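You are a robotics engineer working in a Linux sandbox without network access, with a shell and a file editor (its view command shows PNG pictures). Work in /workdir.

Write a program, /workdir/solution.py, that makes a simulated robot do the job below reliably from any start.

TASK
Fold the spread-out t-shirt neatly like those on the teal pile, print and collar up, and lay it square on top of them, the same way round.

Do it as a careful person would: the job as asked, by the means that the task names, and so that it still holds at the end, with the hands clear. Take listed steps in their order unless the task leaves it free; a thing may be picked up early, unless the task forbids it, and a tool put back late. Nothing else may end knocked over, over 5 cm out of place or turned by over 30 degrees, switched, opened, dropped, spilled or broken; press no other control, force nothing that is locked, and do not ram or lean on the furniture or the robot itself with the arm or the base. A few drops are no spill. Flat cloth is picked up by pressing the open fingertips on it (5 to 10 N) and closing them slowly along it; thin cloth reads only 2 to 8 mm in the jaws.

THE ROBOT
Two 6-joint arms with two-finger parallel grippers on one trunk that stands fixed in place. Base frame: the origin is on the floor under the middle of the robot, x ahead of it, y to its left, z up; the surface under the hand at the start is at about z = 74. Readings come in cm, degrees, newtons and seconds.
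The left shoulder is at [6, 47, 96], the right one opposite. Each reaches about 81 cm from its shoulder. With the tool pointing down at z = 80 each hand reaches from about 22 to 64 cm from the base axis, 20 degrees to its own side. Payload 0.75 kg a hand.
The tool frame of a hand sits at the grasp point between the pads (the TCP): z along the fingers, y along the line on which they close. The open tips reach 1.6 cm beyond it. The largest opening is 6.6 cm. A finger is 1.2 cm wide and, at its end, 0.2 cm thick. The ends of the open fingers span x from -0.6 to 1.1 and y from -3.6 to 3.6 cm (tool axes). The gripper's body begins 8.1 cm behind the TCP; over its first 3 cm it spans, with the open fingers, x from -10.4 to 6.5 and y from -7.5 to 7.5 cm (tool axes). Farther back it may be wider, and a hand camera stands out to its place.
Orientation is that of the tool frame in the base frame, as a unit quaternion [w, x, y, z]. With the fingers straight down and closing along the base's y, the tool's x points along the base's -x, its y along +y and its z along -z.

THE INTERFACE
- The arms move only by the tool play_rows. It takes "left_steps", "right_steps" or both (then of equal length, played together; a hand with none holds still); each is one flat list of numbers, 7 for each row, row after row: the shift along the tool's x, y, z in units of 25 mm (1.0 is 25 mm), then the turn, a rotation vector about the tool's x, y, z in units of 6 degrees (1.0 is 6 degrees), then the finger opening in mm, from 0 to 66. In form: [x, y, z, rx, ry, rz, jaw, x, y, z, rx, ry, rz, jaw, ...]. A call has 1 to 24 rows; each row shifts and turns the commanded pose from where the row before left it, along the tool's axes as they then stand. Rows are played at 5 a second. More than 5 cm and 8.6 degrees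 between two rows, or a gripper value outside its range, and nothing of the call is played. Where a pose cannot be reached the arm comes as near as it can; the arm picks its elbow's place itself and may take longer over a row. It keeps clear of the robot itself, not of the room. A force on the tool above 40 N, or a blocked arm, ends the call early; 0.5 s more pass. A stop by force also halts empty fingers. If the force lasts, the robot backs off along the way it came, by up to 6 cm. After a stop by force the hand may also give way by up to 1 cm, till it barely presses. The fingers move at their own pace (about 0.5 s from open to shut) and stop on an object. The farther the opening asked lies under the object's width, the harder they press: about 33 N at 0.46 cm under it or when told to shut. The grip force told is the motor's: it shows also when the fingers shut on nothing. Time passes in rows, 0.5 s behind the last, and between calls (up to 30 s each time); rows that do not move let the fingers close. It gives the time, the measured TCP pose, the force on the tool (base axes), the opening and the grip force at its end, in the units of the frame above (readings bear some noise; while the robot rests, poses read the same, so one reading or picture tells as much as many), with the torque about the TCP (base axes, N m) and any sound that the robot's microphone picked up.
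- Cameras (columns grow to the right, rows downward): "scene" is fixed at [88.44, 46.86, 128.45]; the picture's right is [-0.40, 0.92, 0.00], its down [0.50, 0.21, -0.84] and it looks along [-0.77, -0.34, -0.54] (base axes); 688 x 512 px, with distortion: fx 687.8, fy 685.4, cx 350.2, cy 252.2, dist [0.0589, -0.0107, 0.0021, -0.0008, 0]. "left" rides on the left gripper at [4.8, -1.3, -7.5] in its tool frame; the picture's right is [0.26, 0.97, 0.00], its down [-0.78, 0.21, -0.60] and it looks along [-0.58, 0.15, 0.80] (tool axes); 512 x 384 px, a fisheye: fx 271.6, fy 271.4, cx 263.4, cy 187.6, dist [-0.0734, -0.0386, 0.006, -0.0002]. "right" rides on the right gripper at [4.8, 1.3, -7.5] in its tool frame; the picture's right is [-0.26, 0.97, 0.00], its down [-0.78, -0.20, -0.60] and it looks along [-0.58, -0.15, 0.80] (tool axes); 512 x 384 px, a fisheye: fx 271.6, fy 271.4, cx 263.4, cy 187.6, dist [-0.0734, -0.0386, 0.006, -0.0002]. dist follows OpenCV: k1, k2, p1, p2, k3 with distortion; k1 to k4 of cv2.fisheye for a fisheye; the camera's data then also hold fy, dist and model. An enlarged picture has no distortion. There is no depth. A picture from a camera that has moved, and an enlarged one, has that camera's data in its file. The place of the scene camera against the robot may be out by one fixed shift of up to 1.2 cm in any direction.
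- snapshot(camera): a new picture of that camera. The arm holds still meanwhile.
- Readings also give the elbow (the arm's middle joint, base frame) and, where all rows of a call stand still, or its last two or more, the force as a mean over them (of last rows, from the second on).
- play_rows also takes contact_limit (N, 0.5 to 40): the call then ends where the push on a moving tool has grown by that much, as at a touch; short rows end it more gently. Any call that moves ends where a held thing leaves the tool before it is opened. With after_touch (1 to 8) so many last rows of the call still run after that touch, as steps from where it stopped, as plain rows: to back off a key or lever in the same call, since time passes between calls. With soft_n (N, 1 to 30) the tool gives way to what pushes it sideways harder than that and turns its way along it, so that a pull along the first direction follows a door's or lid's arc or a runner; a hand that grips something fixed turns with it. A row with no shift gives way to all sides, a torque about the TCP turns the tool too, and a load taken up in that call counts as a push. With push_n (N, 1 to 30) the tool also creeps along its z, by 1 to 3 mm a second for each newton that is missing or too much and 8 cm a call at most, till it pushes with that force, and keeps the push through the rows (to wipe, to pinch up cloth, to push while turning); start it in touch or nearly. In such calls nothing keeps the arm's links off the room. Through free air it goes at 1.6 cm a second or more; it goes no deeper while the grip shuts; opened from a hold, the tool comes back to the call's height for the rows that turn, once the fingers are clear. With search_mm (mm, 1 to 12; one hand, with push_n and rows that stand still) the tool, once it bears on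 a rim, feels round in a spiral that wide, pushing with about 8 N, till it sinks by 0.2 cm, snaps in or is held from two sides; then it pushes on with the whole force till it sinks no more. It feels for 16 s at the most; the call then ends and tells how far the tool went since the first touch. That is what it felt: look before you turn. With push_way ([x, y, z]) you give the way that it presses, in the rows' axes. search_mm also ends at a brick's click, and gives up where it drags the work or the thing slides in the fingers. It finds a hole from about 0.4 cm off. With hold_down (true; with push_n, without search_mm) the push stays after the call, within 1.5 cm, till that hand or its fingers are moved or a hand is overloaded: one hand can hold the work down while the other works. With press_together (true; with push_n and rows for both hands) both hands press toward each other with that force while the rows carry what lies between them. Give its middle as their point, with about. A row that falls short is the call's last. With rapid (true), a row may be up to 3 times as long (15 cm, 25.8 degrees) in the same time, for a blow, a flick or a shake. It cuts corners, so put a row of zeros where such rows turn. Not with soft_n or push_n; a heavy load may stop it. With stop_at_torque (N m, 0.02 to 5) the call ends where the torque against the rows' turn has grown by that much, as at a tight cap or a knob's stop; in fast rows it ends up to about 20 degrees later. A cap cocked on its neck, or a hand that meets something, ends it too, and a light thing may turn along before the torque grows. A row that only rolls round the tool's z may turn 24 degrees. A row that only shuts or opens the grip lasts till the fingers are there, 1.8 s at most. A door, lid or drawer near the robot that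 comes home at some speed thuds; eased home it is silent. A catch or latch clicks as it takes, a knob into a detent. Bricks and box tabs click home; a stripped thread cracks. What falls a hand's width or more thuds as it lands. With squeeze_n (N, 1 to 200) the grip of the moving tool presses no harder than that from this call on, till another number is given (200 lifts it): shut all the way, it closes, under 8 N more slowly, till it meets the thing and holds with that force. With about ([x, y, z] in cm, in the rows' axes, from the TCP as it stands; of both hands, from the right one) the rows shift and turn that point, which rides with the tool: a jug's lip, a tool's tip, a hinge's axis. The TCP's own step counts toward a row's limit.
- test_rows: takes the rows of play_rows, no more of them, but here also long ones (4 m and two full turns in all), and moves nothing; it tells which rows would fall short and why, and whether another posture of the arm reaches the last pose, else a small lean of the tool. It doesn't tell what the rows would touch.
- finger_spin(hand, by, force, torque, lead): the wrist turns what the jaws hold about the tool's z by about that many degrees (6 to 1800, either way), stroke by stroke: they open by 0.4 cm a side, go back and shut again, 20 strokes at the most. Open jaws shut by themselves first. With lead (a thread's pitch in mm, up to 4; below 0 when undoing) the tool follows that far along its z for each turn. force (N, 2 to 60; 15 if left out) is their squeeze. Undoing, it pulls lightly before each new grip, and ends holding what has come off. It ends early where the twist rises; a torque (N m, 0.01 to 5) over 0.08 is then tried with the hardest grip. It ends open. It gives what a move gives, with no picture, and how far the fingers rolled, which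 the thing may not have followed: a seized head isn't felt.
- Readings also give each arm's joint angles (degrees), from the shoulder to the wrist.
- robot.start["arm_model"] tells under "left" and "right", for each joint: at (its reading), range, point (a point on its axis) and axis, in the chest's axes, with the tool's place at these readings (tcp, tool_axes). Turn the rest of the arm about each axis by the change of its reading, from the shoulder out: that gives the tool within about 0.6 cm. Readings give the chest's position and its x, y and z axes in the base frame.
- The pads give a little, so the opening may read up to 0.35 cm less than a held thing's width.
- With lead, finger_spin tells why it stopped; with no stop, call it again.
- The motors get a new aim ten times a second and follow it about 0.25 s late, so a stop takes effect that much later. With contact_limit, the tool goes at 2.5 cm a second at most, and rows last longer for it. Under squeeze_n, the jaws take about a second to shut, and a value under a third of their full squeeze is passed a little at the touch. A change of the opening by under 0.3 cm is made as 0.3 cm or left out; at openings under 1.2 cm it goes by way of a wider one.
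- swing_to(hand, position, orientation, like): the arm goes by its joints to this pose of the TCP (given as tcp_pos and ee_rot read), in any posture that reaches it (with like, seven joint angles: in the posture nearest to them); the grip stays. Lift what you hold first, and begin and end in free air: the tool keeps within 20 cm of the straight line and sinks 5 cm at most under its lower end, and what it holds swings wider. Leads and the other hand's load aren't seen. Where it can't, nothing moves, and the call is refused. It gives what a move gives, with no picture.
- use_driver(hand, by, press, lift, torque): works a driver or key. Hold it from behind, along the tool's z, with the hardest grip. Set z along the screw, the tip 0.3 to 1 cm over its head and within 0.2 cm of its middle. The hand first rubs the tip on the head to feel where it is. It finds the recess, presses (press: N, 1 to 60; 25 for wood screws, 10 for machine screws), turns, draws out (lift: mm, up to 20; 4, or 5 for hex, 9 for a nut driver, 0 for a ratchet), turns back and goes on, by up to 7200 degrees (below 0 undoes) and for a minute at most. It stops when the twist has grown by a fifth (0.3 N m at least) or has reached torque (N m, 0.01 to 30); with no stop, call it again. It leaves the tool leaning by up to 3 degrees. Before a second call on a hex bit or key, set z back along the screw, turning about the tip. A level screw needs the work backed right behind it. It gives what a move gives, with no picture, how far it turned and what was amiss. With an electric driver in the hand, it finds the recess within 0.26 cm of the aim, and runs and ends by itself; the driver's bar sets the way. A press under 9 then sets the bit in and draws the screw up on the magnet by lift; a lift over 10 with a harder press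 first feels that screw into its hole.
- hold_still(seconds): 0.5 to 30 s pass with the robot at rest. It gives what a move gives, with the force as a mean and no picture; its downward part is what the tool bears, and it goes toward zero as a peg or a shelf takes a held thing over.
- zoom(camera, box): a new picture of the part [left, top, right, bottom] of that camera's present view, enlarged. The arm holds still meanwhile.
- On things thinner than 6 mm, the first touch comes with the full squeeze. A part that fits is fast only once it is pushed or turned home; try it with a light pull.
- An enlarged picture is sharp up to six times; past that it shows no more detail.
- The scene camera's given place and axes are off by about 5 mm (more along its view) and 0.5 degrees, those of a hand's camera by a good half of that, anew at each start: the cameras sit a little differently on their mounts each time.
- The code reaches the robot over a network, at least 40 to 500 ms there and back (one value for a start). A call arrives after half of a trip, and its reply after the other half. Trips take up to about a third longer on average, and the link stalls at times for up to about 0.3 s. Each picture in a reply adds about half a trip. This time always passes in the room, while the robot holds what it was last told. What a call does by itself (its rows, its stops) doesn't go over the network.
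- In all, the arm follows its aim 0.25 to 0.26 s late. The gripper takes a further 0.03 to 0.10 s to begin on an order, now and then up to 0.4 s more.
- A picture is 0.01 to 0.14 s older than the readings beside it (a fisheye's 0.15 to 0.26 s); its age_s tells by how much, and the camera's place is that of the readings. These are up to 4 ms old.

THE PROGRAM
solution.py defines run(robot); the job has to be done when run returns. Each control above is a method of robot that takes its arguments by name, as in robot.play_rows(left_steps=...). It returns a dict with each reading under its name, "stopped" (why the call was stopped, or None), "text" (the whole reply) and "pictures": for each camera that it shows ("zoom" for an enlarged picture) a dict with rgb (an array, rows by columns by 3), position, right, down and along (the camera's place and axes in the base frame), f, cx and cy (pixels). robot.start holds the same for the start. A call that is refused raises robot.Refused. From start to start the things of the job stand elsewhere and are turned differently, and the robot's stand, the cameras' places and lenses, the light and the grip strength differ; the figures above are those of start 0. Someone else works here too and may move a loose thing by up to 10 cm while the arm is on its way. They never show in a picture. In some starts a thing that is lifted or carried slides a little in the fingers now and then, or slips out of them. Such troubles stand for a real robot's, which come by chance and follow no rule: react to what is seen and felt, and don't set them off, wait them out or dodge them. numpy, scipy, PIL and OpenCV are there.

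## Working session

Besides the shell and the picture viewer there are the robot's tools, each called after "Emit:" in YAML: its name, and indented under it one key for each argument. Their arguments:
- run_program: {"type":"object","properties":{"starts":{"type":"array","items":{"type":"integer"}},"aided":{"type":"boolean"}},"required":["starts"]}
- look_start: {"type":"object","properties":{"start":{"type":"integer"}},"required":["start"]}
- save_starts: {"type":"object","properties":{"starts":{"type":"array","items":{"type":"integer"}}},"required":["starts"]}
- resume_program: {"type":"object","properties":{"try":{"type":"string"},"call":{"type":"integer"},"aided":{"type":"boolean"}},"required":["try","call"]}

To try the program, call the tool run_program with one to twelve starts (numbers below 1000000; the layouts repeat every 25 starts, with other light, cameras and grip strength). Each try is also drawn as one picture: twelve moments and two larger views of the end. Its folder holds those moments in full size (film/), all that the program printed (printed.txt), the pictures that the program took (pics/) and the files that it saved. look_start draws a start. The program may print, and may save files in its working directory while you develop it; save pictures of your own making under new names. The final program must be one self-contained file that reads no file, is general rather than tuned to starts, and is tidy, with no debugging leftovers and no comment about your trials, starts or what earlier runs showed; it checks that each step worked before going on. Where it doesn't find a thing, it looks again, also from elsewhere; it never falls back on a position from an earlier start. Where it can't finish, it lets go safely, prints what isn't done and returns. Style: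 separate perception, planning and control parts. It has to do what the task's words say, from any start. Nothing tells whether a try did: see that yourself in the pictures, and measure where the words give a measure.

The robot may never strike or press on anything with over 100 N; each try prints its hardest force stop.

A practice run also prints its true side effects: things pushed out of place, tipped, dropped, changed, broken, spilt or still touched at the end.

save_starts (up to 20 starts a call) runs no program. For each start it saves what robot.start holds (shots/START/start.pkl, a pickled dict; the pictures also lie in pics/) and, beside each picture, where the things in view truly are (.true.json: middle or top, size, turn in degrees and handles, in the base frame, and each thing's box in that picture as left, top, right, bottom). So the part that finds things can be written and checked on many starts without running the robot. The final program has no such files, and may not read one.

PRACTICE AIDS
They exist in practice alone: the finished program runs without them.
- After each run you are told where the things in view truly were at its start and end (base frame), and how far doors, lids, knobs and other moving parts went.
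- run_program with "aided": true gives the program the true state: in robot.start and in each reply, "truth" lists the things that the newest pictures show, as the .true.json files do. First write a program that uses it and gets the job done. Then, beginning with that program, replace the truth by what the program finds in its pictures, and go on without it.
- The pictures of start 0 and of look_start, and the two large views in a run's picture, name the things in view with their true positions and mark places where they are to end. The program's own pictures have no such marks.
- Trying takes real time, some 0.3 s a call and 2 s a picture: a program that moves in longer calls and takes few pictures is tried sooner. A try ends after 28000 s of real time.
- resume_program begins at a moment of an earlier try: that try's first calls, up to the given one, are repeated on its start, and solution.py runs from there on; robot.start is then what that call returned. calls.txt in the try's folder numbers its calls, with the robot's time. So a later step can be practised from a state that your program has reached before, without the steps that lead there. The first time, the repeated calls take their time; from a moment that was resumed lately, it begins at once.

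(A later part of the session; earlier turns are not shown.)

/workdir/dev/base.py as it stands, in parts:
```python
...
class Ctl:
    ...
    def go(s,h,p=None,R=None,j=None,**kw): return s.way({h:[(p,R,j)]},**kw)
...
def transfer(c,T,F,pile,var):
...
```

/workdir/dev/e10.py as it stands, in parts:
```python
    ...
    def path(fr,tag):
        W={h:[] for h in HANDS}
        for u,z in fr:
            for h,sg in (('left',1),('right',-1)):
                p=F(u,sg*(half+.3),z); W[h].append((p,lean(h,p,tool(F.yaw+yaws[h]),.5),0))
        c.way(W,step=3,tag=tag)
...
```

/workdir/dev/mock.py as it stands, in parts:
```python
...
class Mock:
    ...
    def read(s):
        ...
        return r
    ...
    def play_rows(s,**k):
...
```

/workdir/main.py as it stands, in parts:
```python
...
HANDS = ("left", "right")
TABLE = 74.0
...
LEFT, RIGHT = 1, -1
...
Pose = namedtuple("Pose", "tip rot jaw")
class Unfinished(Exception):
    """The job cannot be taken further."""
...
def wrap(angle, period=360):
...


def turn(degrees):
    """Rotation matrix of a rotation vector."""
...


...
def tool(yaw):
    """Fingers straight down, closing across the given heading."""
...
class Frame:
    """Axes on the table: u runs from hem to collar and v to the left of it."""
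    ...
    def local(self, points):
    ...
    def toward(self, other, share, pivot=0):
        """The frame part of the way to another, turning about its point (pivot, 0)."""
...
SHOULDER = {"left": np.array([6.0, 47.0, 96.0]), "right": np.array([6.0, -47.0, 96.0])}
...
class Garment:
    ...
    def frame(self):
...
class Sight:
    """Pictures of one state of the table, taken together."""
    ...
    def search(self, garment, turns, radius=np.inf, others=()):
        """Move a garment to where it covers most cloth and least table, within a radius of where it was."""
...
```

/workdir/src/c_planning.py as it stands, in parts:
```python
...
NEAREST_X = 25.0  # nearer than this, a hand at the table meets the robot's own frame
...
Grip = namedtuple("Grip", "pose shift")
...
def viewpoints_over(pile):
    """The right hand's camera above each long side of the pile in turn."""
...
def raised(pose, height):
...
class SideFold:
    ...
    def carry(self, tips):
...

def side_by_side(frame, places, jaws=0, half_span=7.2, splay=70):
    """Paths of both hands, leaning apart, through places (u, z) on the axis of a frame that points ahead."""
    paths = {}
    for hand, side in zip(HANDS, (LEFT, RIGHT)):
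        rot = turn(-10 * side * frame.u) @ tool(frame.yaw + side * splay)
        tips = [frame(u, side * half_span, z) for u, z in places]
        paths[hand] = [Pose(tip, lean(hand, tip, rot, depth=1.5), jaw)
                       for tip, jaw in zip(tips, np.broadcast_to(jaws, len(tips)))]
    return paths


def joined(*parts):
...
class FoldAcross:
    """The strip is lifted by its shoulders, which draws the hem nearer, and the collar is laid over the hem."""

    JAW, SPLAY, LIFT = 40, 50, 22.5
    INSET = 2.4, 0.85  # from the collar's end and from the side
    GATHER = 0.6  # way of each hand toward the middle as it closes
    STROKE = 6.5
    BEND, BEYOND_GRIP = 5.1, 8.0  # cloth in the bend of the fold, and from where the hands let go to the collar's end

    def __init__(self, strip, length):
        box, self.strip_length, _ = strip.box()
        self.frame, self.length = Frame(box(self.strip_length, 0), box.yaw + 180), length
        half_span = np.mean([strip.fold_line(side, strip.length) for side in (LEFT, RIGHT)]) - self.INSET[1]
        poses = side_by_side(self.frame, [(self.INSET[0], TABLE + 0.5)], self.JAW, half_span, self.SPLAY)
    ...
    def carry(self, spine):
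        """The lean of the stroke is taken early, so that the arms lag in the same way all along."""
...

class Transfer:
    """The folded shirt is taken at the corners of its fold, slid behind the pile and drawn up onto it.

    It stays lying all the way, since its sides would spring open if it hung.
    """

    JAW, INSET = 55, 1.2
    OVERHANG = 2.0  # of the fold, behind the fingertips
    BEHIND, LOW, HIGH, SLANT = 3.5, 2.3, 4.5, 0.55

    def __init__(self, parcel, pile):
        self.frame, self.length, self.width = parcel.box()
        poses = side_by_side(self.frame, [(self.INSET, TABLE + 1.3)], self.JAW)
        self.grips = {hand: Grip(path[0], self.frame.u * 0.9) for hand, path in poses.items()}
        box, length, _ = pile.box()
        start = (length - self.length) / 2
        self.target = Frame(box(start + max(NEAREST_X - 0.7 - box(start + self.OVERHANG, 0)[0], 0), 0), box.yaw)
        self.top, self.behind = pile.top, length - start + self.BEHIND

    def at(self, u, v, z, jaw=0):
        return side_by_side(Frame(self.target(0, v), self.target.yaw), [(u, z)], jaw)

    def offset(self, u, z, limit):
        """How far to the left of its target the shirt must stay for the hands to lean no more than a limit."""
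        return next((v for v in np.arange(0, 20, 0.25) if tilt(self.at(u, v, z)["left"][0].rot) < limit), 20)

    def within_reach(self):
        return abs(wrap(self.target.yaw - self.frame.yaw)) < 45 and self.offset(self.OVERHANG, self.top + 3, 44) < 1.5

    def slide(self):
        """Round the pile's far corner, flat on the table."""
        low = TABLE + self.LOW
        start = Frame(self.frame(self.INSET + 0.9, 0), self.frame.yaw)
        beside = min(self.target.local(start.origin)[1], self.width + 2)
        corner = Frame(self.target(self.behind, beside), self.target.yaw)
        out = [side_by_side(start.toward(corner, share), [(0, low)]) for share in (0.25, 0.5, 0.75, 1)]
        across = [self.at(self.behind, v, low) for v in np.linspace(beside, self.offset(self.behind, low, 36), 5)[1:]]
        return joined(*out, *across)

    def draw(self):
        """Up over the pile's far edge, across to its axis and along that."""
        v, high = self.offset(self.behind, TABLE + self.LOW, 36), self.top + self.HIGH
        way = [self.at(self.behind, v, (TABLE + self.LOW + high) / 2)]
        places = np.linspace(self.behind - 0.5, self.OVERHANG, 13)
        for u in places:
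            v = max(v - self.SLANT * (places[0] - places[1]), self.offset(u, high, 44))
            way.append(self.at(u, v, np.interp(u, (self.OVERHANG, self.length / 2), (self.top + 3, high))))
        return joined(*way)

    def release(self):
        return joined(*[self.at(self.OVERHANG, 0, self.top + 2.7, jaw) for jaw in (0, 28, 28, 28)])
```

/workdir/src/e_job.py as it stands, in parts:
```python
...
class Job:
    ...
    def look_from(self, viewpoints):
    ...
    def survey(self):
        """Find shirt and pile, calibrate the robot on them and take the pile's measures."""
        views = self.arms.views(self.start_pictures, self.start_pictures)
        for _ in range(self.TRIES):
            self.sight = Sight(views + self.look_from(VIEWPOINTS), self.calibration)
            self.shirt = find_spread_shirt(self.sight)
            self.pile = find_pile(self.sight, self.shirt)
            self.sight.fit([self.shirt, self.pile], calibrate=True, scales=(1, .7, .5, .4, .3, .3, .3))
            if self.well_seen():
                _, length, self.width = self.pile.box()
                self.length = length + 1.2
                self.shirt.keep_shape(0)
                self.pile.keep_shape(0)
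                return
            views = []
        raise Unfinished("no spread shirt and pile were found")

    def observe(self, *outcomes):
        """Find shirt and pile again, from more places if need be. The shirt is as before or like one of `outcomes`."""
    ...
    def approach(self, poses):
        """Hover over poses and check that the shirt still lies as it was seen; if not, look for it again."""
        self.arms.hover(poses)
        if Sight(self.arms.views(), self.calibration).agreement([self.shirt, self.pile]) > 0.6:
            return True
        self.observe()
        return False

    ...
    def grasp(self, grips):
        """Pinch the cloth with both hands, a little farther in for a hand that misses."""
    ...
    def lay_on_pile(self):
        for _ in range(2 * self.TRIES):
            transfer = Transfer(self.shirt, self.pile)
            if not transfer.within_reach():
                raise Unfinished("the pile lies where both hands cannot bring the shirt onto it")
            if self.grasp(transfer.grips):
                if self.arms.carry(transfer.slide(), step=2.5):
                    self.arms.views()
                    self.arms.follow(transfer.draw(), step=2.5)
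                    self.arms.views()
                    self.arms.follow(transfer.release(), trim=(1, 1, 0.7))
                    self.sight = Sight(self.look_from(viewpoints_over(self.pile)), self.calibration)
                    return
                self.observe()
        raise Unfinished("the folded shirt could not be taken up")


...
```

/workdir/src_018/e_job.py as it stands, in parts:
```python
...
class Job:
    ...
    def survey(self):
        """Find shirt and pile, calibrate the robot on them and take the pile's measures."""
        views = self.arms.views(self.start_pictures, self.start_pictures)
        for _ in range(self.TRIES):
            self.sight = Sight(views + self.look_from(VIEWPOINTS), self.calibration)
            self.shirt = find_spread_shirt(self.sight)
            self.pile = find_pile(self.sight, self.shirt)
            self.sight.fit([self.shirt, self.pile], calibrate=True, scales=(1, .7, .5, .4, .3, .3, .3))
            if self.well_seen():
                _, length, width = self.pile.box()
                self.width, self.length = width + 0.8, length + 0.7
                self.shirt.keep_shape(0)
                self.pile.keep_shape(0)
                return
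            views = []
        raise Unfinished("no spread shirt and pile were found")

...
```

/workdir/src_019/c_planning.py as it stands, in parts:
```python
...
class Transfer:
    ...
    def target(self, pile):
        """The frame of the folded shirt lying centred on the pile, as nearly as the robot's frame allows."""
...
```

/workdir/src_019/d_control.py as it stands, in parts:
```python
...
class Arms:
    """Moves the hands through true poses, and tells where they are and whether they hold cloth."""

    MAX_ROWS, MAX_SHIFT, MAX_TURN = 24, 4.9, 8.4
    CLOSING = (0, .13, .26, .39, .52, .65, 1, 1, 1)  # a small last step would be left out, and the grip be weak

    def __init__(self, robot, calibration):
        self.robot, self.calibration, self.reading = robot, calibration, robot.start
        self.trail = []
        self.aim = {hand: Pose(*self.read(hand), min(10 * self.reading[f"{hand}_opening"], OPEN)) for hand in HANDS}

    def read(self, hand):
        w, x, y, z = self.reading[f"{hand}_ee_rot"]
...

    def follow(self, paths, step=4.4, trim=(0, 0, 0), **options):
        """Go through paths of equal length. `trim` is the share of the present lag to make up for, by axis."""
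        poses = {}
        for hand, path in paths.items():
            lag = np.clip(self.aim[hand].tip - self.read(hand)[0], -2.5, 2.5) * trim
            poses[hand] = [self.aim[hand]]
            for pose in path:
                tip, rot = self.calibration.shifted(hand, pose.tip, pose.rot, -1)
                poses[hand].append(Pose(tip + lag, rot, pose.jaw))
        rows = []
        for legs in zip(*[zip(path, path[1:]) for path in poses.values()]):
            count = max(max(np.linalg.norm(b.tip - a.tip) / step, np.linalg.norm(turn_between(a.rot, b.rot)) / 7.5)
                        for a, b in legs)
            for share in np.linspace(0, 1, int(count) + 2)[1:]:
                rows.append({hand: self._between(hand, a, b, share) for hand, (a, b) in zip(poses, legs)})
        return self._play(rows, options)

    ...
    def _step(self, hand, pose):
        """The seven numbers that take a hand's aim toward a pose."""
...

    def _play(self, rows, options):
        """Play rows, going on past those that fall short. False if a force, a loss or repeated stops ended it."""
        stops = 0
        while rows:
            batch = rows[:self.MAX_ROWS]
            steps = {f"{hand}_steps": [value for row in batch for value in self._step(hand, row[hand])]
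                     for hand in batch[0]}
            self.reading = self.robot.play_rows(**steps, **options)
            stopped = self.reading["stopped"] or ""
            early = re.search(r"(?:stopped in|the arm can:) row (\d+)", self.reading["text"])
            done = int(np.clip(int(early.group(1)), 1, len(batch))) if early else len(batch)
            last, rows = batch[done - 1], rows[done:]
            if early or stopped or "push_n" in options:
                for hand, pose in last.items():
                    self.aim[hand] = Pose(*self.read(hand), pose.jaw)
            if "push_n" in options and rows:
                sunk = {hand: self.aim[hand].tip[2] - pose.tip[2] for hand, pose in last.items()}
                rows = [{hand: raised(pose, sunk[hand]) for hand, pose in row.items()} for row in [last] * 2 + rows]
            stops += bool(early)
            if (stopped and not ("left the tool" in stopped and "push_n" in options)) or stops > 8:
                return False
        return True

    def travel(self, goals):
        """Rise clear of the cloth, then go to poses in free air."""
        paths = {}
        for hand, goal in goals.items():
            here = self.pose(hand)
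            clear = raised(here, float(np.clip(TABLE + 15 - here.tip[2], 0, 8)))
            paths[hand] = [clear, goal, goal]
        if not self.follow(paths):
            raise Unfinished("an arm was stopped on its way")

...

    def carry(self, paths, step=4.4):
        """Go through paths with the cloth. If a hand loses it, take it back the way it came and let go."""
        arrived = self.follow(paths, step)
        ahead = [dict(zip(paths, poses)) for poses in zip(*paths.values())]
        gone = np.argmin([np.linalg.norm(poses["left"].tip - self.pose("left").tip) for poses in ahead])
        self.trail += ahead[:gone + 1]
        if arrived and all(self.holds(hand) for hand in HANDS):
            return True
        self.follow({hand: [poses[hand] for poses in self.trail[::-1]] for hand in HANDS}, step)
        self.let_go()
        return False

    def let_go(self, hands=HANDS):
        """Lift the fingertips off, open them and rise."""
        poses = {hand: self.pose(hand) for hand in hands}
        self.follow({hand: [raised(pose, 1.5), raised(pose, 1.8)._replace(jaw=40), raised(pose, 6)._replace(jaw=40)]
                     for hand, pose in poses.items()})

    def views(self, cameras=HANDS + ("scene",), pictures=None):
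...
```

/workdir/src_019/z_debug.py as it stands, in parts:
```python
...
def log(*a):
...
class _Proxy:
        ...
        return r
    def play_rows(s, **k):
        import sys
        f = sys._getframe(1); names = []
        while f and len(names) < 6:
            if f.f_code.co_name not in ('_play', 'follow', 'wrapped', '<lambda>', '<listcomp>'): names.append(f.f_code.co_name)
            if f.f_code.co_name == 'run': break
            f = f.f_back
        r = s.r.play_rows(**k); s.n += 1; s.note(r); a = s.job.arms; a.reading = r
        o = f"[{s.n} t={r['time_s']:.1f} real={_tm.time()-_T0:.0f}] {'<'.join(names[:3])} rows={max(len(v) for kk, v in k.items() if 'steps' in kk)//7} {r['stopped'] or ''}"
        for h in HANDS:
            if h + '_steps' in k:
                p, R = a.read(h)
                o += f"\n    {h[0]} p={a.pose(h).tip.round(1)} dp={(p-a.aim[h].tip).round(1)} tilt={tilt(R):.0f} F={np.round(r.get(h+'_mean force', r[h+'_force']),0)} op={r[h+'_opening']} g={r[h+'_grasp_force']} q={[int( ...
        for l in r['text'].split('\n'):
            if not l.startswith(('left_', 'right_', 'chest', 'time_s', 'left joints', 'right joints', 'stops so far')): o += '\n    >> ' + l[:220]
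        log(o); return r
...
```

View /workdir/pics/s.png

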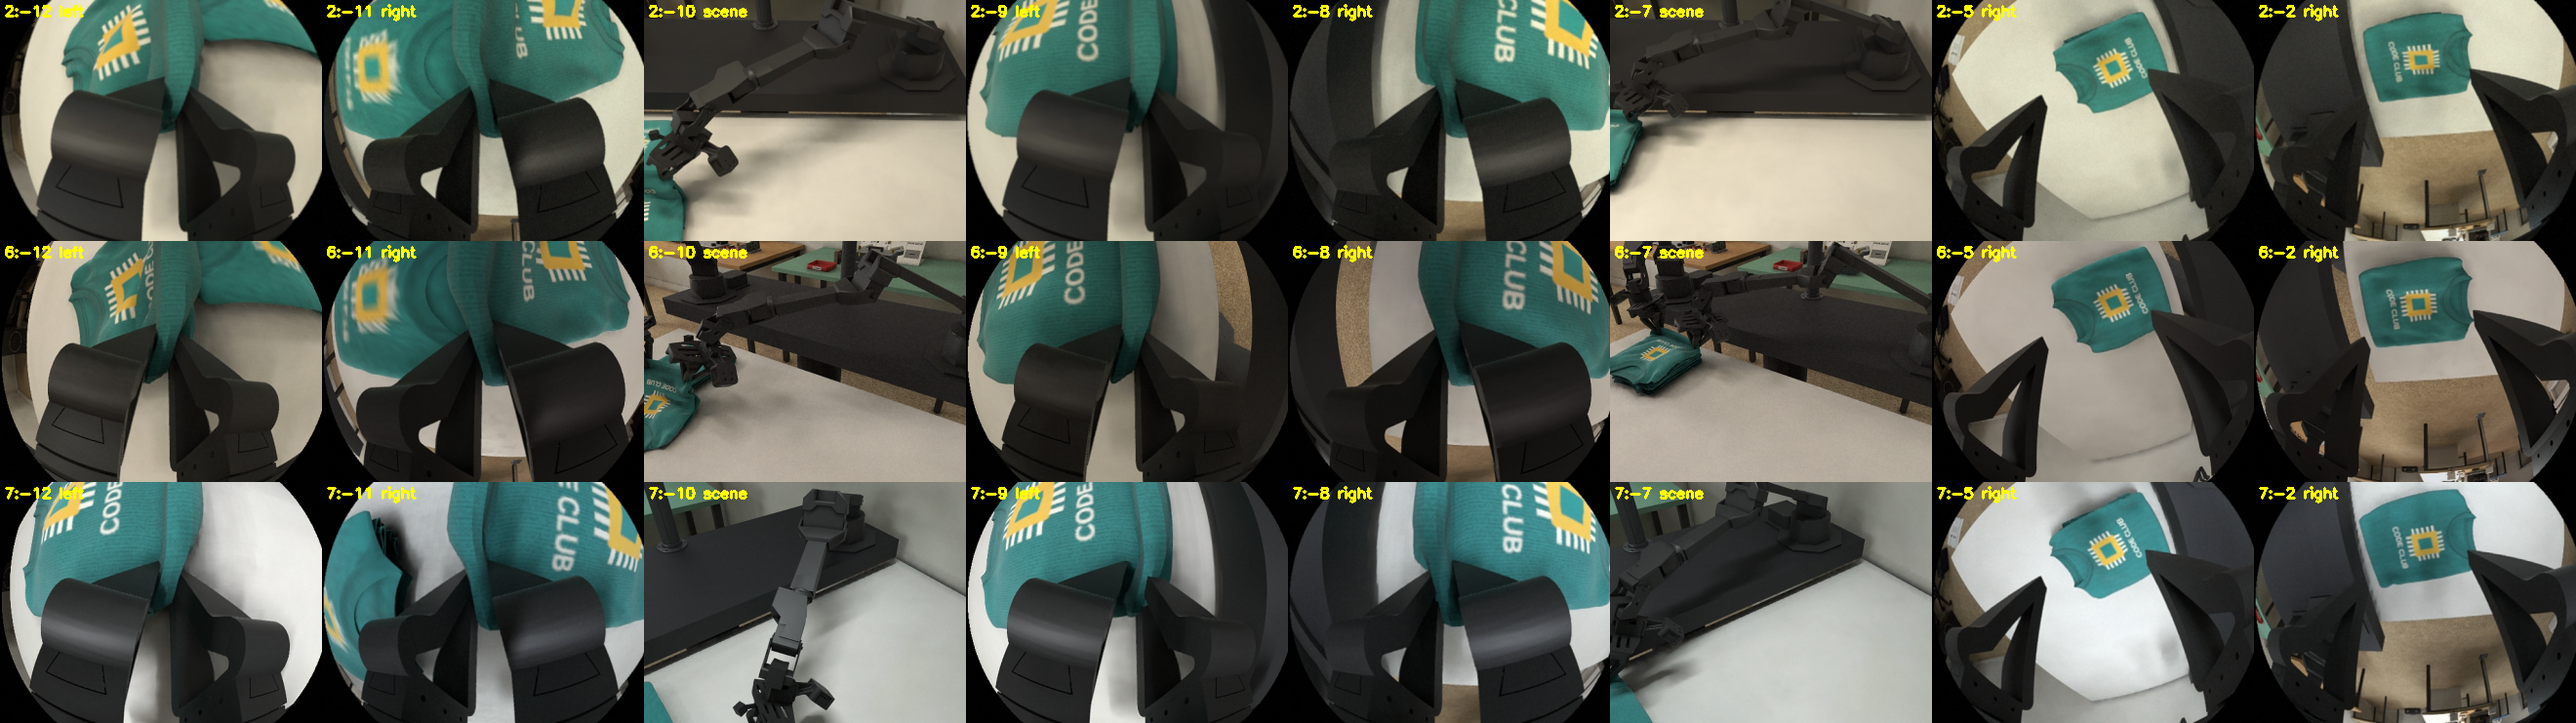

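```bash
cd /workdir; python3 - <<'E'
p='/workdir/src/c_planning.py'; s=open(p).read()
s=s.replace('''def side_by_side(frame, places, jaws=0, half_span=7.2, splay=70):
    """Paths of both hands, leaning apart, through places (u, z) on the axis of a frame that points ahead."""
    paths = {}
    for hand, side in zip(HANDS, (LEFT, RIGHT)):
        rot = turn(-10 * side * frame.u) @ tool(frame.yaw + side * splay)
''','''def side_by_side(frame, places, jaws=0, half_span=7.2, splay=70, pitch=0):
    """Paths of both hands, leaning apart, through places (u, z) on the axis of a frame that points ahead."""
    paths = {}
    for hand, side in zip(HANDS, (LEFT, RIGHT)):
        rot = turn(pitch * frame.v - 10 * side * frame.u) @ tool(frame.yaw + side * splay)
''')
s=s.replace("GATHER = 0.6  #","GATHER = 0.3  #")
s=s[:s.index('class Transfer:')]+'''class Transfer:
    """The folded shirt is taken at the corners of its fold and drawn onto the pile from behind.

    Only the fold is lifted, since the sides would spring open if the shirt hung.
    """

    JAW, INSET, HALF_SPAN = 55, 1.2, 7.2
    OVERHANG = 1.9  # of the fold, behind the fingertips
    HEIGHT = 7.5  # over the pile, at which the fold passes clear of its edge
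    REACH = 74  # of the left hand at that height
    PITCH = 10  # at the end, to keep the fingers off the robot's frame

    def __init__(self, parcel, pile):
        self.frame, self.length, self.width = parcel.box()
        poses = side_by_side(self.frame, [(self.INSET, TABLE + 1.3)], self.JAW, self.HALF_SPAN)
        self.grips = {hand: Grip(path[0], self.frame.u * 0.9) for hand, path in poses.items()}
        box, length, _ = pile.box()
        start = (length - self.length) / 2
        start += max(NEAREST_X - 1.6 - box(start + self.OVERHANG, 0)[0], 0)
        self.target, self.top, self.behind = Frame(box(start, 0), box.yaw), pile.top, length - start + 1.5

    def offset(self, u):
        """How far to the left of its target the fold has to stay for the left hand to reach it."""
        along, across = self.target.local(SHOULDER["left"]) - (u, self.HALF_SPAN)
        return max(across - np.sqrt(max(self.REACH ** 2 - along ** 2, 0)), 0)

    def within_reach(self):
        return abs(wrap(self.target.yaw - self.frame.yaw)) < 45 and self.offset(self.length / 4) == 0

    def at(self, u, v, height, jaw=0):
        pitch = np.interp(u, (self.OVERHANG + 3, self.length / 2), (self.PITCH, 0))
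        return side_by_side(Frame(self.target(0, v), self.target.yaw), [(u, self.top + height)], jaw,
                            self.HALF_SPAN, pitch=pitch)

    def round_the_corner(self):
        start = Frame(self.frame(self.INSET + 0.9, 0), self.frame.yaw)
        beside = min(self.target.local(start.origin)[1], self.width + 2)
        corner = Frame(self.target(self.behind, beside), self.target.yaw)
        rising = [side_by_side(start.toward(corner, share), [(0, self.top + self.HEIGHT * share)], 0, self.HALF_SPAN)
                  for share in (0.4, 1)]
        return joined(*rising, self.at(self.behind, self.offset(self.behind), self.HEIGHT))

    def draw(self):
        """Legs over the pile's far edge to its axis and along that; the last ones are short, to come in square."""
        def place(u):
            height = np.interp(u, (self.OVERHANG + 1, self.length / 2), (3.2, self.HEIGHT))
            return self.at(u, max(self.offset(u), self.offset(self.behind) - 0.55 * (self.behind - u)), height)

        ends = [self.behind, self.length / 2, self.OVERHANG + 4, self.OVERHANG + 1, self.OVERHANG]
        return [joined(*map(place, np.linspace(first, last, int((first - last) / 2.2) + 3)[1:]))
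                for first, last in zip(ends, ends[1:])]

    def release(self):
        return joined(*[self.at(self.OVERHANG, 0, 2.9, jaw) for jaw in (0, 28, 28, 28)])


'''
open(p,'w').write(s)

p='/workdir/src/d_control.py'; s=open(p).read()
s=s.replace('''    MAX_ROWS, MAX_SHIFT, MAX_TURN = 24, 4.9, 8.4
''','''    MAX_SHIFT, MAX_TURN = 4.9, 8.4
''')
s=s.replace("def follow(self, paths, step=4.4, trim=(0, 0, 0), **options):","def follow(self, paths, step=4.4, trim=(0, 0, 0), at_once=24, **options):")
s=s.replace("return self._play(rows, options)","return self._play(rows, at_once, options)")
old=s[s.index('    def _play('):s.index('    def travel(')]
new='''    def _call(self, batch, options):
        """Play rows in one call. Returns how many of them were played, and why the call was stopped."""
        steps, aims = {f"{hand}_steps": [] for hand in batch[0]}, [dict(self.aim)]
        for row in batch:
            for hand, pose in row.items():
                steps[f"{hand}_steps"] += self._step(hand, pose)
            aims.append(dict(self.aim))
        try:
            self.reading = self.robot.play_rows(**steps, **options)
        except self.robot.Refused:
            self.reading = self.robot.hold_still(seconds=0.5)
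            gaps = [sum(np.linalg.norm(aim[hand].tip - self.read(hand)[0]) for hand in HANDS) for aim in aims]
            done = len(batch) if gaps[-1] < min(gaps) + 2 else int(np.argmin(gaps))
            self.aim = aims[done]
            return done, ""
        stopped = self.reading["stopped"] or ""
        early = re.search(r"(?:stopped in|the arm can:) row (\\d+)", self.reading["text"])
        done = int(np.clip(int(early.group(1)), 1, len(batch))) if early else len(batch)
        if early or stopped or "push_n" in options:
            for hand, pose in batch[done - 1].items():
                self.aim[hand] = Pose(*self.read(hand), pose.jaw)
        return done, stopped

    def _play(self, rows, at_once, options):
        """Play rows, going on past those that fall short. False if a force, a loss or repeated stops ended it."""
        stops, pressing = 0, "push_n" in options
        while rows:
            done, stopped = self._call(rows[:at_once], options)
            stops += done < len(rows[:at_once])
            if (stopped and not (pressing and "left the tool" in stopped)) or stops > 8:
                return False
            last, rows = rows[max(done - 1, 0)], rows[done:]
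            if pressing and rows:
                sunk = {hand: self.aim[hand].tip[2] - pose.tip[2] for hand, pose in last.items()}
                rows = [{hand: raised(pose, sunk[hand]) for hand, pose in row.items()} for row in [last] * 2 + rows]
        return True

'''
s=s.replace(old,new)
s=s.replace('''    def carry(self, paths, step=4.4):
        """Go through paths with the cloth. If a hand loses it, take it back the way it came and let go."""
        arrived = self.follow(paths, step)
''','''    def carry(self, paths, **pace):
        """Go through paths with the cloth. If a hand loses it, take it back the way it came and let go."""
        arrived = self.follow(paths, **pace)
''').replace("for hand in HANDS}, step)\n        self.let_go()","for hand in HANDS}, **pace)\n        self.let_go()")
s=s.replace('''    def let_go(self, hands=HANDS):
        """Lift the fingertips off, open them and rise."""
        poses = {hand: self.pose(hand) for hand in hands}
        self.follow({hand: [raised(pose, 1.5), raised(pose, 1.8)._replace(jaw=40), raised(pose, 6)._replace(jaw=40)]
                     for hand, pose in poses.items()})
''','''    def let_go(self, hands=HANDS):
        """Lift the fingertips off, open them and rise."""
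        poses = {hand: self.pose(hand) for hand in hands}
        self.follow({hand: [raised(pose, 1.5), raised(pose, 1.8)._replace(jaw=28), raised(pose, 7)._replace(jaw=28)]
                     for hand, pose in poses.items()})
''')
open(p,'w').write(s)

p='/workdir/src/e_job.py'; s=open(p).read()
s=s.replace('''                _, length, self.width = self.pile.box()
                self.length = length + 1.2
''','''                _, length, width = self.pile.box()
                self.length, self.width = length + 1.2, width - 0.7
''')
old=s[s.index('            if self.grasp(transfer.grips):'):s.index('                self.observe()\n        raise Unfinished("the folded shirt could not')]
new='''            legs, release = transfer.draw(), transfer.release()
            if self.grasp(transfer.grips):
                if self.arms.carry(transfer.round_the_corner(), step=2.5, at_once=8):
                    for leg in legs:
                        self.arms.follow(leg, step=2.5, trim=(1, 1, 0.7), at_once=8)
                    self.arms.follow(release, trim=(1, 1, 0.7))
                    self.arms.follow({hand: [raised(path[-1], 8)] for hand, path in release.items()})
                    self.sight = Sight(self.look_from(viewpoints_over(self.pile)), self.calibration)
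                    return
'''
s=s.replace(old,new)
open(p,'w').write(s)

p='/workdir/src/z_debug.py'; s=open(p).read()
s=s.replace("not in ('_play', 'follow',","not in ('_play', '_call', 'follow',")
s=s.replace("    def play_rows(s, **k):","    def hold_still(s, **k):\n        log('    >> HOLD STILL after refusal'); return s.r.hold_still(**k)\n    def play_rows(s, **k):")
open(p,'w').write(s)
E
./mk.sh; python3 dev/mock.py 2>&1 | grep -vE "call (4[0-9])" | tail -12; grep -A2 -E "lay_on_pile" /tmp/mock/log.txt | grep -v '^--' | tail -33 | cut -c1-170
```

```text
call 55 gap 0.7 low 5.0 [] [41.  7. 77.] [41. -7. 77.]
call 56 gap 0.7 low 6.8 [] [41.  7. 79.] [41. -7. 79.]
call 57 gap 0.7 low 8.0 [] [50. -0. 87.] [ 51. -15.  87.]
The shirt is folded and lies on the pile.
time 161.00000000000003 calls 66
call 54 gap 0.7 low 11.8 [] [40.  7. 84.] [40. -8. 84.]
call 55 gap 0.6 low 5.4 [] [40.  7. 77.] [40. -8. 78.]
call 56 gap 0.6 low 5.0 [] [41.  7. 77.] [41. -8. 77.]
call 57 gap 0.6 low 6.8 [] [41.  7. 79.] [41. -8. 79.]
call 58 gap 0.6 low 8.0 [] [45. -5. 87.] [ 46. -21.  87.]
The shirt is folded and lies on the pile.
time 162.70000000000002 calls 67
[126 t=141.5 real=28] pinch<grasp<lay_on_pile rows=1 
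    l p=[41.2  7.1 77.3] dp=[ 0.  0. -0.] tilt=10 F=[0 0 0] op=0.3 g=30 q=[-45, 42, 78, -8, 52, -110]
    r p=[41.2 -7.3 77.3] dp=[0. 0. 0.] tilt=10 F=[0 0 0] op=0.3 g=30 q=[45, 42, 78, 8, 52, 110]
[127 t=143.6 real=28] carry<lay_on_pile<run rows=8 
    l p=[45.6 -5.9 85.4] dp=[-0.  0. -0.] tilt=23 F=[0 0 0] op=0.3 g=30 q=[-50, 56, 38, -8, 64, -117]
    r p=[ 45.6 -20.3  85.4] dp=[ 0. -0.  0.] tilt=10 F=[0 0 0] op=0.3 g=30 q=[30, 26, 89, 10, 58, 95]
[128 t=144.9 real=28] carry<lay_on_pile<run rows=4 
    l p=[ 45.6 -15.5  85.4] dp=[ 0.  0. -0.] tilt=44 F=[0 0 0] op=0.3 g=30 q=[-55, 62, 33, -10, 40, -119]
    r p=[ 45.6 -29.9  85.4] dp=[ 0. -0.  0.] tilt=10 F=[0 0 0] op=0.3 g=30 q=[18, 20, 100, 11, 56, 82]
[129 t=146.8 real=28] lay_on_pile<run rows=7 
    l p=[ 33.1 -20.3  85.4] dp=[ 0.  0. -0.] tilt=38 F=[0 0 0] op=0.3 g=30 q=[-66, 62, 32, -6, 47, -133]
    r p=[ 33.1 -34.7  85.4] dp=[ 0. -0.  0.] tilt=10 F=[0 0 0] op=0.3 g=30 q=[17, 0, 131, 13, 47, 78]
[130 t=148.1 real=28] lay_on_pile<run rows=4 
    l p=[ 27.4 -20.3  82.6] dp=[ 0.  0. -0.] tilt=35 F=[0 0 0] op=0.3 g=30 q=[-68, 63, 34, -17, 51, -128]
    r p=[ 27.4 -34.7  82.6] dp=[ 0. -0.  0.] tilt=13 F=[0 0 0] op=0.3 g=30 q=[19, 0, 138, 16, 47, 77]
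[131 t=149.2 real=28] lay_on_pile<run rows=3 
    l p=[ 24.4 -20.3  81.1] dp=[0. 0. 0.] tilt=32 F=[0 0 0] op=0.3 g=30 q=[-70, 64, 33, -17, 54, -130]
    r p=[ 24.4 -34.7  81.1] dp=[-0. -0.  0.] tilt=14 F=[0 0 0] op=0.3 g=30 q=[21, 0, 143, 18, 44, 76]
[132 t=150.1 real=28] lay_on_pile<run rows=2 
    l p=[ 23.4 -20.3  81.1] dp=[ 0.  0. -0.] tilt=31 F=[0 0 0] op=0.3 g=30 q=[-71, 64, 33, -17, 55, -132]
    r p=[ 23.4 -34.7  81.1] dp=[-0. -0.  0.] tilt=14 F=[0 0 0] op=0.3 g=30 q=[22, -1, 145, 19, 43, 77]
[133 t=151.4 real=28] lay_on_pile<run rows=4 
    l p=[ 23.4 -20.3  80.8] dp=[ 0.  0. -0.] tilt=31 F=[0 0 0] op=2.8 g=30 q=[-71, 64, 33, -17, 54, -132]
    r p=[ 23.4 -34.7  80.8] dp=[-0. -0.  0.] tilt=14 F=[0 0 0] op=2.8 g=30 q=[22, -1, 145, 19, 42, 76]
[134 t=152.3 real=28] lay_on_pile<run rows=2 
    l p=[ 23.4 -20.3  88.8] dp=[ 0.  0. -0.] tilt=34 F=[0 0 0] op=2.8 g=30 q=[-71, 56, 34, -17, 58, -133]
    r p=[ 23.4 -34.7  88.8] dp=[-0. -0.  0.] tilt=14 F=[0 0 0] op=2.8 g=30 q=[22, -15, 139, 14, 62, 84]
[135 t=157.4 real=28] travel<look_from<lay_on_pile rows=23 
    l p=[ 28.  22. 110.] dp=[ 0. -0.  0.] tilt=0 F=[0 0 0] op=6.6 g=30 q=[-48, -4, 84, 0, 100, -48]
    r p=[ 33.1 -34.5 106. ] dp=[ 0. -0.  0.] tilt=0 F=[0 0 0] op=6.6 g=30 q=[24, -11, 99, 0, 91, -55]
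[139 t=162.7 real=28] travel<look_from<lay_on_pile rows=24 
    l p=[ 28.  22. 110.] dp=[ 0. -0.  0.] tilt=0 F=[0 0 0] op=6.6 g=30 q=[-48, -4, 84, 0, 100, -48]
    r p=[ 33.1 -20.5 106. ] dp=[ 0. -0.  0.] tilt=0 F=[0 0 0] op=6.6 g=30 q=[44, 3, 82, 0, 93, 124]
```

Emit:
run_program:
  starts: [25,26,27,28,29,30,31,32,33,34,35,36]
  aided: true

```text
start 25: the program ran to its end; ended at 235 s after 141 calls; force stops 0; side effects: none; picture: runs/021_start25/film.png
truly, at the start (base frame, cm): spread teal t-shirt middle [47.7, 17.6, 74.2], its own corners (two of the hem, then the upper outer ends) [[27.3, -2.3, 74.2], [22.4, 30.6, 74.2], [55.3, 44.2, 74.3], [62.8, -5.7, 74.3]], the middle of its top edge [67.8, 20.6, 74.2], 100% lying open; folded teal t-shirt middle [38.1, -22.5, 77.1], turned -89.0 degrees; folded teal t-shirt middle [38.0, -23.3, 75.0], turned -91.0 degrees
truly, at the end (base frame, cm): spread teal t-shirt middle [35.6, -22.5, 79.3], its own corners (two of the hem, then the upper outer ends) [[41.3, -21.1, 79.0], [41.0, -25.6, 79.0], [42.1, -19.2, 79.7], [37.4, -23.9, 78.6]], the middle of its top edge [48.5, -22.0, 78.3], 32% lying open; folded teal t-shirt middle [38.1, -22.5, 77.1], turned -89.0 degrees; folded teal t-shirt middle [38.0, -23.3, 75.0], turned -91.0 degrees
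The shirt is folded and lies on the pile.

start 26: the program ran to its end; ended at 48 s after 40 calls; force stops 1, the hardest at 40 N; side effects: none; picture: runs/021_start26/film.png
truly, at the start (base frame, cm): spread teal t-shirt middle [44.8, 14.3, 74.2], its own corners (two of the hem, then the upper outer ends) [[22.1, -2.9, 74.2], [21.2, 30.3, 74.2], [55.6, 39.8, 74.3], [56.9, -10.6, 74.3]], the middle of its top edge [65.1, 14.8, 74.2], 100% lying open; folded teal t-shirt middle [33.1, -27.5, 77.1], turned -89.0 degrees; folded teal t-shirt middle [33.0, -28.3, 75.0], turned -91.0 degrees
truly, at the end (base frame, cm): spread teal t-shirt middle [44.0, 18.4, 74.2], its own corners (two of the hem, then the upper outer ends) [[33.1, -7.9, 74.2], [16.6, 21.0, 74.2], [40.3, 45.3, 74.2], [67.0, 3.6, 74.2]], the middle of its top edge [60.2, 29.3, 74.2], 100% lying open; folded teal t-shirt middle [33.1, -27.5, 77.1], turned -89.0 degrees
Stopped: the shirt doesn't lie as it should. Not done: fold the left side, fold the right side, fold the shirt in half, lay it on the pile.

start 27: the program ran to its end; ended at 200 s after 141 calls; force stops 0; side effects: none; picture: runs/021_start27/film.png
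truly, at the start (base frame, cm): spread teal t-shirt middle [49.1, 15.5, 74.2], its own corners (two of the hem, then the upper outer ends) [[29.5, -5.2, 74.2], [23.2, 27.5, 74.2], [55.7, 42.5, 74.3], [65.1, -7.1, 74.3]], the middle of its top edge [69.0, 19.3, 74.2], 100% lying open; folded teal t-shirt middle [33.1, -27.5, 77.1], turned -89.0 degrees; folded teal t-shirt middle [33.0, -28.3, 75.0], turned -91.0 degrees
truly, at the end (base frame, cm): spread teal t-shirt middle [31.0, -28.2, 79.3], its own corners (two of the hem, then the upper outer ends) [[35.9, -26.8, 79.0], [36.4, -31.2, 79.3], [35.7, -23.1, 79.7], [36.5, -30.4, 78.8]], the middle of its top edge [44.2, -29.3, 78.3], 31% lying open; folded teal t-shirt middle [33.0, -27.5, 77.1], turned -89.0 degrees; folded teal t-shirt middle [33.0, -28.3, 75.0], turned -91.0 degrees
The shirt is folded and lies on the pile.

start 28: the program ran to its end; ended at 206 s after 141 calls; force stops 0; side effects: none; picture: runs/021_start28/film.png
truly, at the start (base frame, cm): spread teal t-shirt middle [41.2, 14.2, 74.2], its own corners (two of the hem, then the upper outer ends) [[17.9, -2.3, 74.2], [18.2, 31.0, 74.2], [52.9, 39.3, 74.3], [52.5, -11.1, 74.3]], the middle of its top edge [61.5, 14.0, 74.2], 100% lying open; folded teal t-shirt middle [33.1, -27.5, 77.1], turned -89.0 degrees; folded teal t-shirt middle [33.0, -28.3, 75.0], turned -91.0 degrees
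truly, at the end (base frame, cm): spread teal t-shirt middle [31.0, -28.2, 79.4], its own corners (two of the hem, then the upper outer ends) [[37.3, -27.6, 79.0], [36.7, -31.0, 79.1], [36.7, -24.3, 80.2], [33.6, -29.4, 78.6]], the middle of its top edge [43.6, -27.5, 78.3], 30% lying open; folded teal t-shirt middle [33.1, -27.5, 77.1], turned -89.0 degrees; folded teal t-shirt middle [33.0, -28.3, 75.0], turned -91.0 degrees
The shirt is folded and lies on the pile.

start 29: the program ran to its end; ended at 186 s after 141 calls; force stops 0; side effects: none; picture: runs/021_start29/film.png
truly, at the start (base frame, cm): spread teal t-shirt middle [49.2, 20.3, 74.2], its own corners (two of the hem, then the upper outer ends) [[29.4, -0.2, 74.2], [23.5, 32.6, 74.2], [56.0, 47.2, 74.3], [65.0, -2.5, 74.3]], the middle of its top edge [69.2, 23.9, 74.2], 100% lying open; folded teal t-shirt middle [38.1, -22.5, 77.1], turned -89.0 degrees; folded teal t-shirt middle [38.0, -23.3, 75.0], turned -91.0 degrees
truly, at the end (base frame, cm): spread teal t-shirt middle [36.0, -23.1, 79.4], its own corners (two of the hem, then the upper outer ends) [[41.8, -23.4, 79.1], [42.6, -25.7, 79.1], [40.3, -18.9, 80.2], [42.8, -17.6, 79.3]], the middle of its top edge [48.2, -23.3, 78.3], 29% lying open; folded teal t-shirt middle [38.1, -22.5, 77.1], turned -89.0 degrees; folded teal t-shirt middle [38.0, -23.3, 75.0], turned -91.0 degrees
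The shirt is folded and lies on the pile.

start 30: the program ran to its end; ended at 260 s after 160 calls; force stops 0; side effects: none; picture: runs/021_start30/film.png
truly, at the start (base frame, cm): spread teal t-shirt middle [44.2, 15.2, 74.2], its own corners (two of the hem, then the upper outer ends) [[20.1, 0.0, 74.2], [22.1, 33.2, 74.2], [57.2, 39.6, 74.3], [54.1, -10.7, 74.3]], the middle of its top edge [64.5, 13.9, 74.2], 100% lying open; folded teal t-shirt middle [33.1, -27.5, 77.1], turned -89.0 degrees; folded teal t-shirt middle [33.0, -28.3, 75.0], turned -91.0 degrees
truly, at the end (base frame, cm): spread teal t-shirt middle [31.0, -27.4, 79.5], its own corners (two of the hem, then the upper outer ends) [[37.9, -27.3, 78.8], [38.0, -29.2, 79.0], [35.3, -22.6, 80.4], [33.6, -26.3, 79.4]], the middle of its top edge [43.2, -26.8, 77.7], 27% lying open; folded teal t-shirt middle [31.2, -27.0, 77.1], turned -88.0 degrees; folded teal t-shirt middle [32.2, -27.6, 75.0], turned -90.0 degrees
The shirt is folded and lies on the pile.

start 31: the program ran to its end; ended at 199 s after 141 calls; force stops 0; side effects: none; picture: runs/021_start31/film.png
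truly, at the start (base frame, cm): spread teal t-shirt middle [49.4, 21.9, 74.2], its own corners (two of the hem, then the upper outer ends) [[24.5, 8.1, 74.2], [28.4, 41.2, 74.2], [63.8, 45.6, 74.3], [57.8, -4.5, 74.3]], the middle of its top edge [69.6, 19.6, 74.2], 100% lying open; folded teal t-shirt middle [38.1, -22.5, 77.1], turned -89.0 degrees; folded teal t-shirt middle [38.0, -23.3, 75.0], turned -91.0 degrees
truly, at the end (base frame, cm): spread teal t-shirt middle [35.1, -22.7, 79.2], its own corners (two of the hem, then the upper outer ends) [[41.3, -20.5, 79.1], [42.1, -26.7, 79.1], [39.6, -18.1, 79.6], [37.4, -22.3, 78.6]], the middle of its top edge [48.2, -22.2, 78.3], 32% lying open; folded teal t-shirt middle [38.1, -22.5, 77.1], turned -89.0 degrees; folded teal t-shirt middle [38.0, -23.3, 75.0], turned -91.0 degrees
The shirt is folded and lies on the pile.

start 32: the program ran to its end; ended at 199 s after 141 calls; force stops 0; side effects: none; picture: runs/021_start32/film.png
truly, at the start (base frame, cm): spread teal t-shirt middle [42.5, 13.4, 74.2], its own corners (two of the hem, then the upper outer ends) [[19.0, -2.7, 74.2], [19.8, 30.6, 74.2], [54.6, 38.3, 74.3], [53.4, -12.1, 74.3]], the middle of its top edge [62.8, 12.9, 74.2], 100% lying open; folded teal t-shirt middle [33.1, -27.5, 77.1], turned -89.0 degrees; folded teal t-shirt middle [33.0, -28.3, 75.0], turned -91.0 degrees
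truly, at the end (base frame, cm): spread teal t-shirt middle [31.2, -28.2, 79.4], its own corners (two of the hem, then the upper outer ends) [[36.5, -27.4, 79.1], [36.7, -30.9, 79.6], [35.8, -23.7, 79.6], [36.5, -30.3, 78.6]], the middle of its top edge [43.8, -28.2, 78.3], 30% lying open; folded teal t-shirt middle [33.1, -27.5, 77.1], turned -89.0 degrees; folded teal t-shirt middle [33.0, -28.3, 75.0], turned -91.0 degrees
The shirt is folded and lies on the pile.

start 33: the program ran to its end; ended at 226 s after 141 calls; force stops 0; side effects: none; picture: runs/021_start33/film.png
truly, at the start (base frame, cm): spread teal t-shirt middle [45.2, 12.0, 74.2], its own corners (two of the hem, then the upper outer ends) [[21.8, -4.3, 74.2], [22.3, 29.0, 74.2], [57.0, 37.1, 74.3], [56.3, -13.4, 74.3]], the middle of its top edge [65.5, 11.7, 74.2], 100% lying open; folded teal t-shirt middle [33.1, -27.5, 77.1], turned -89.0 degrees; folded teal t-shirt middle [33.0, -28.3, 75.0], turned -91.0 degrees
truly, at the end (base frame, cm): spread teal t-shirt middle [30.9, -27.9, 79.3], its own corners (two of the hem, then the upper outer ends) [[38.3, -26.3, 79.1], [37.3, -32.4, 79.1], [35.4, -23.9, 80.7], [31.5, -27.2, 78.7]], the middle of its top edge [43.3, -27.9, 78.3], 29% lying open; folded teal t-shirt middle [33.1, -27.5, 77.1], turned -89.0 degrees; folded teal t-shirt middle [33.0, -28.3, 75.0], turned -91.0 degrees
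The shirt is folded and lies on the pile.

start 34: the program ran to its end; ended at 193 s after 141 calls; force stops 0; side effects: none; picture: runs/021_start34/film.png
truly, at the start (base frame, cm): spread teal t-shirt middle [49.1, 20.3, 74.2], its own corners (two of the hem, then the upper outer ends) [[28.2, 0.9, 74.2], [24.1, 33.9, 74.2], [57.4, 46.7, 74.3], [63.6, -3.4, 74.3]], the middle of its top edge [69.2, 22.8, 74.2], 100% lying open; folded teal t-shirt middle [38.1, -22.5, 77.1], turned -89.0 degrees; folded teal t-shirt middle [38.0, -23.3, 75.0], turned -91.0 degrees
truly, at the end (base frame, cm): spread teal t-shirt middle [36.0, -22.6, 79.0], its own corners (two of the hem, then the upper outer ends) [[41.7, -22.4, 79.0], [41.4, -27.6, 79.0], [42.3, -21.1, 79.0], [41.2, -11.8, 74.5]], the middle of its top edge [49.2, -24.2, 78.3], 34% lying open; folded teal t-shirt middle [38.1, -22.5, 77.1], turned -89.0 degrees; folded teal t-shirt middle [38.0, -23.3, 75.0], turned -91.0 degrees
The shirt is folded and lies on the pile.

start 35: the program ran to its end; ended at 207 s after 142 calls; force stops 0; side effects: none; picture: runs/021_start35/film.png
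truly, at the start (base frame, cm): spread teal t-shirt middle [43.5, 16.8, 74.2], its own corners (two of the hem, then the upper outer ends) [[18.9, 2.4, 74.2], [22.0, 35.6, 74.2], [57.3, 40.9, 74.3], [52.6, -9.4, 74.3]], the middle of its top edge [63.7, 14.9, 74.2], 100% lying open; folded teal t-shirt middle [33.1, -27.5, 77.1], turned -89.0 degrees; folded teal t-shirt middle [33.0, -28.3, 75.0], turned -91.0 degrees
truly, at the end (base frame, cm): spread teal t-shirt middle [31.0, -27.7, 79.3], its own corners (two of the hem, then the upper outer ends) [[36.1, -27.3, 79.0], [36.5, -31.3, 79.1], [37.3, -24.0, 79.6], [35.5, -30.3, 78.7]], the middle of its top edge [44.0, -27.3, 78.7], 32% lying open; folded teal t-shirt middle [33.1, -27.5, 77.1], turned -89.0 degrees; folded teal t-shirt middle [33.0, -28.3, 75.0], turned -91.0 degrees
The shirt is folded and lies on the pile.

start 36: the program ran to its end; ended at 182 s after 141 calls; force stops 0; side effects: none; picture: runs/021_start36/film.png
truly, at the start (base frame, cm): spread teal t-shirt middle [43.7, 13.2, 74.2], its own corners (two of the hem, then the upper outer ends) [[21.4, -4.6, 74.2], [19.7, 28.7, 74.2], [53.9, 39.0, 74.3], [56.4, -11.4, 74.3]], the middle of its top edge [64.0, 14.2, 74.2], 100% lying open; folded teal t-shirt middle [33.1, -27.5, 77.1], turned -89.0 degrees; folded teal t-shirt middle [33.0, -28.3, 75.0], turned -91.0 degrees
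truly, at the end (base frame, cm): spread teal t-shirt middle [30.9, -27.8, 79.4], its own corners (two of the hem, then the upper outer ends) [[38.7, -27.3, 79.6], [39.1, -31.6, 79.1], [37.6, -26.7, 79.9], [30.4, -25.7, 79.3]], the middle of its top edge [42.4, -28.3, 78.3], 28% lying open; folded teal t-shirt middle [33.1, -27.5, 77.1], turned -89.0 degrees; folded teal t-shirt middle [33.0, -28.3, 75.0], turned -91.0 degrees
The shirt is folded and lies on the pile.
```

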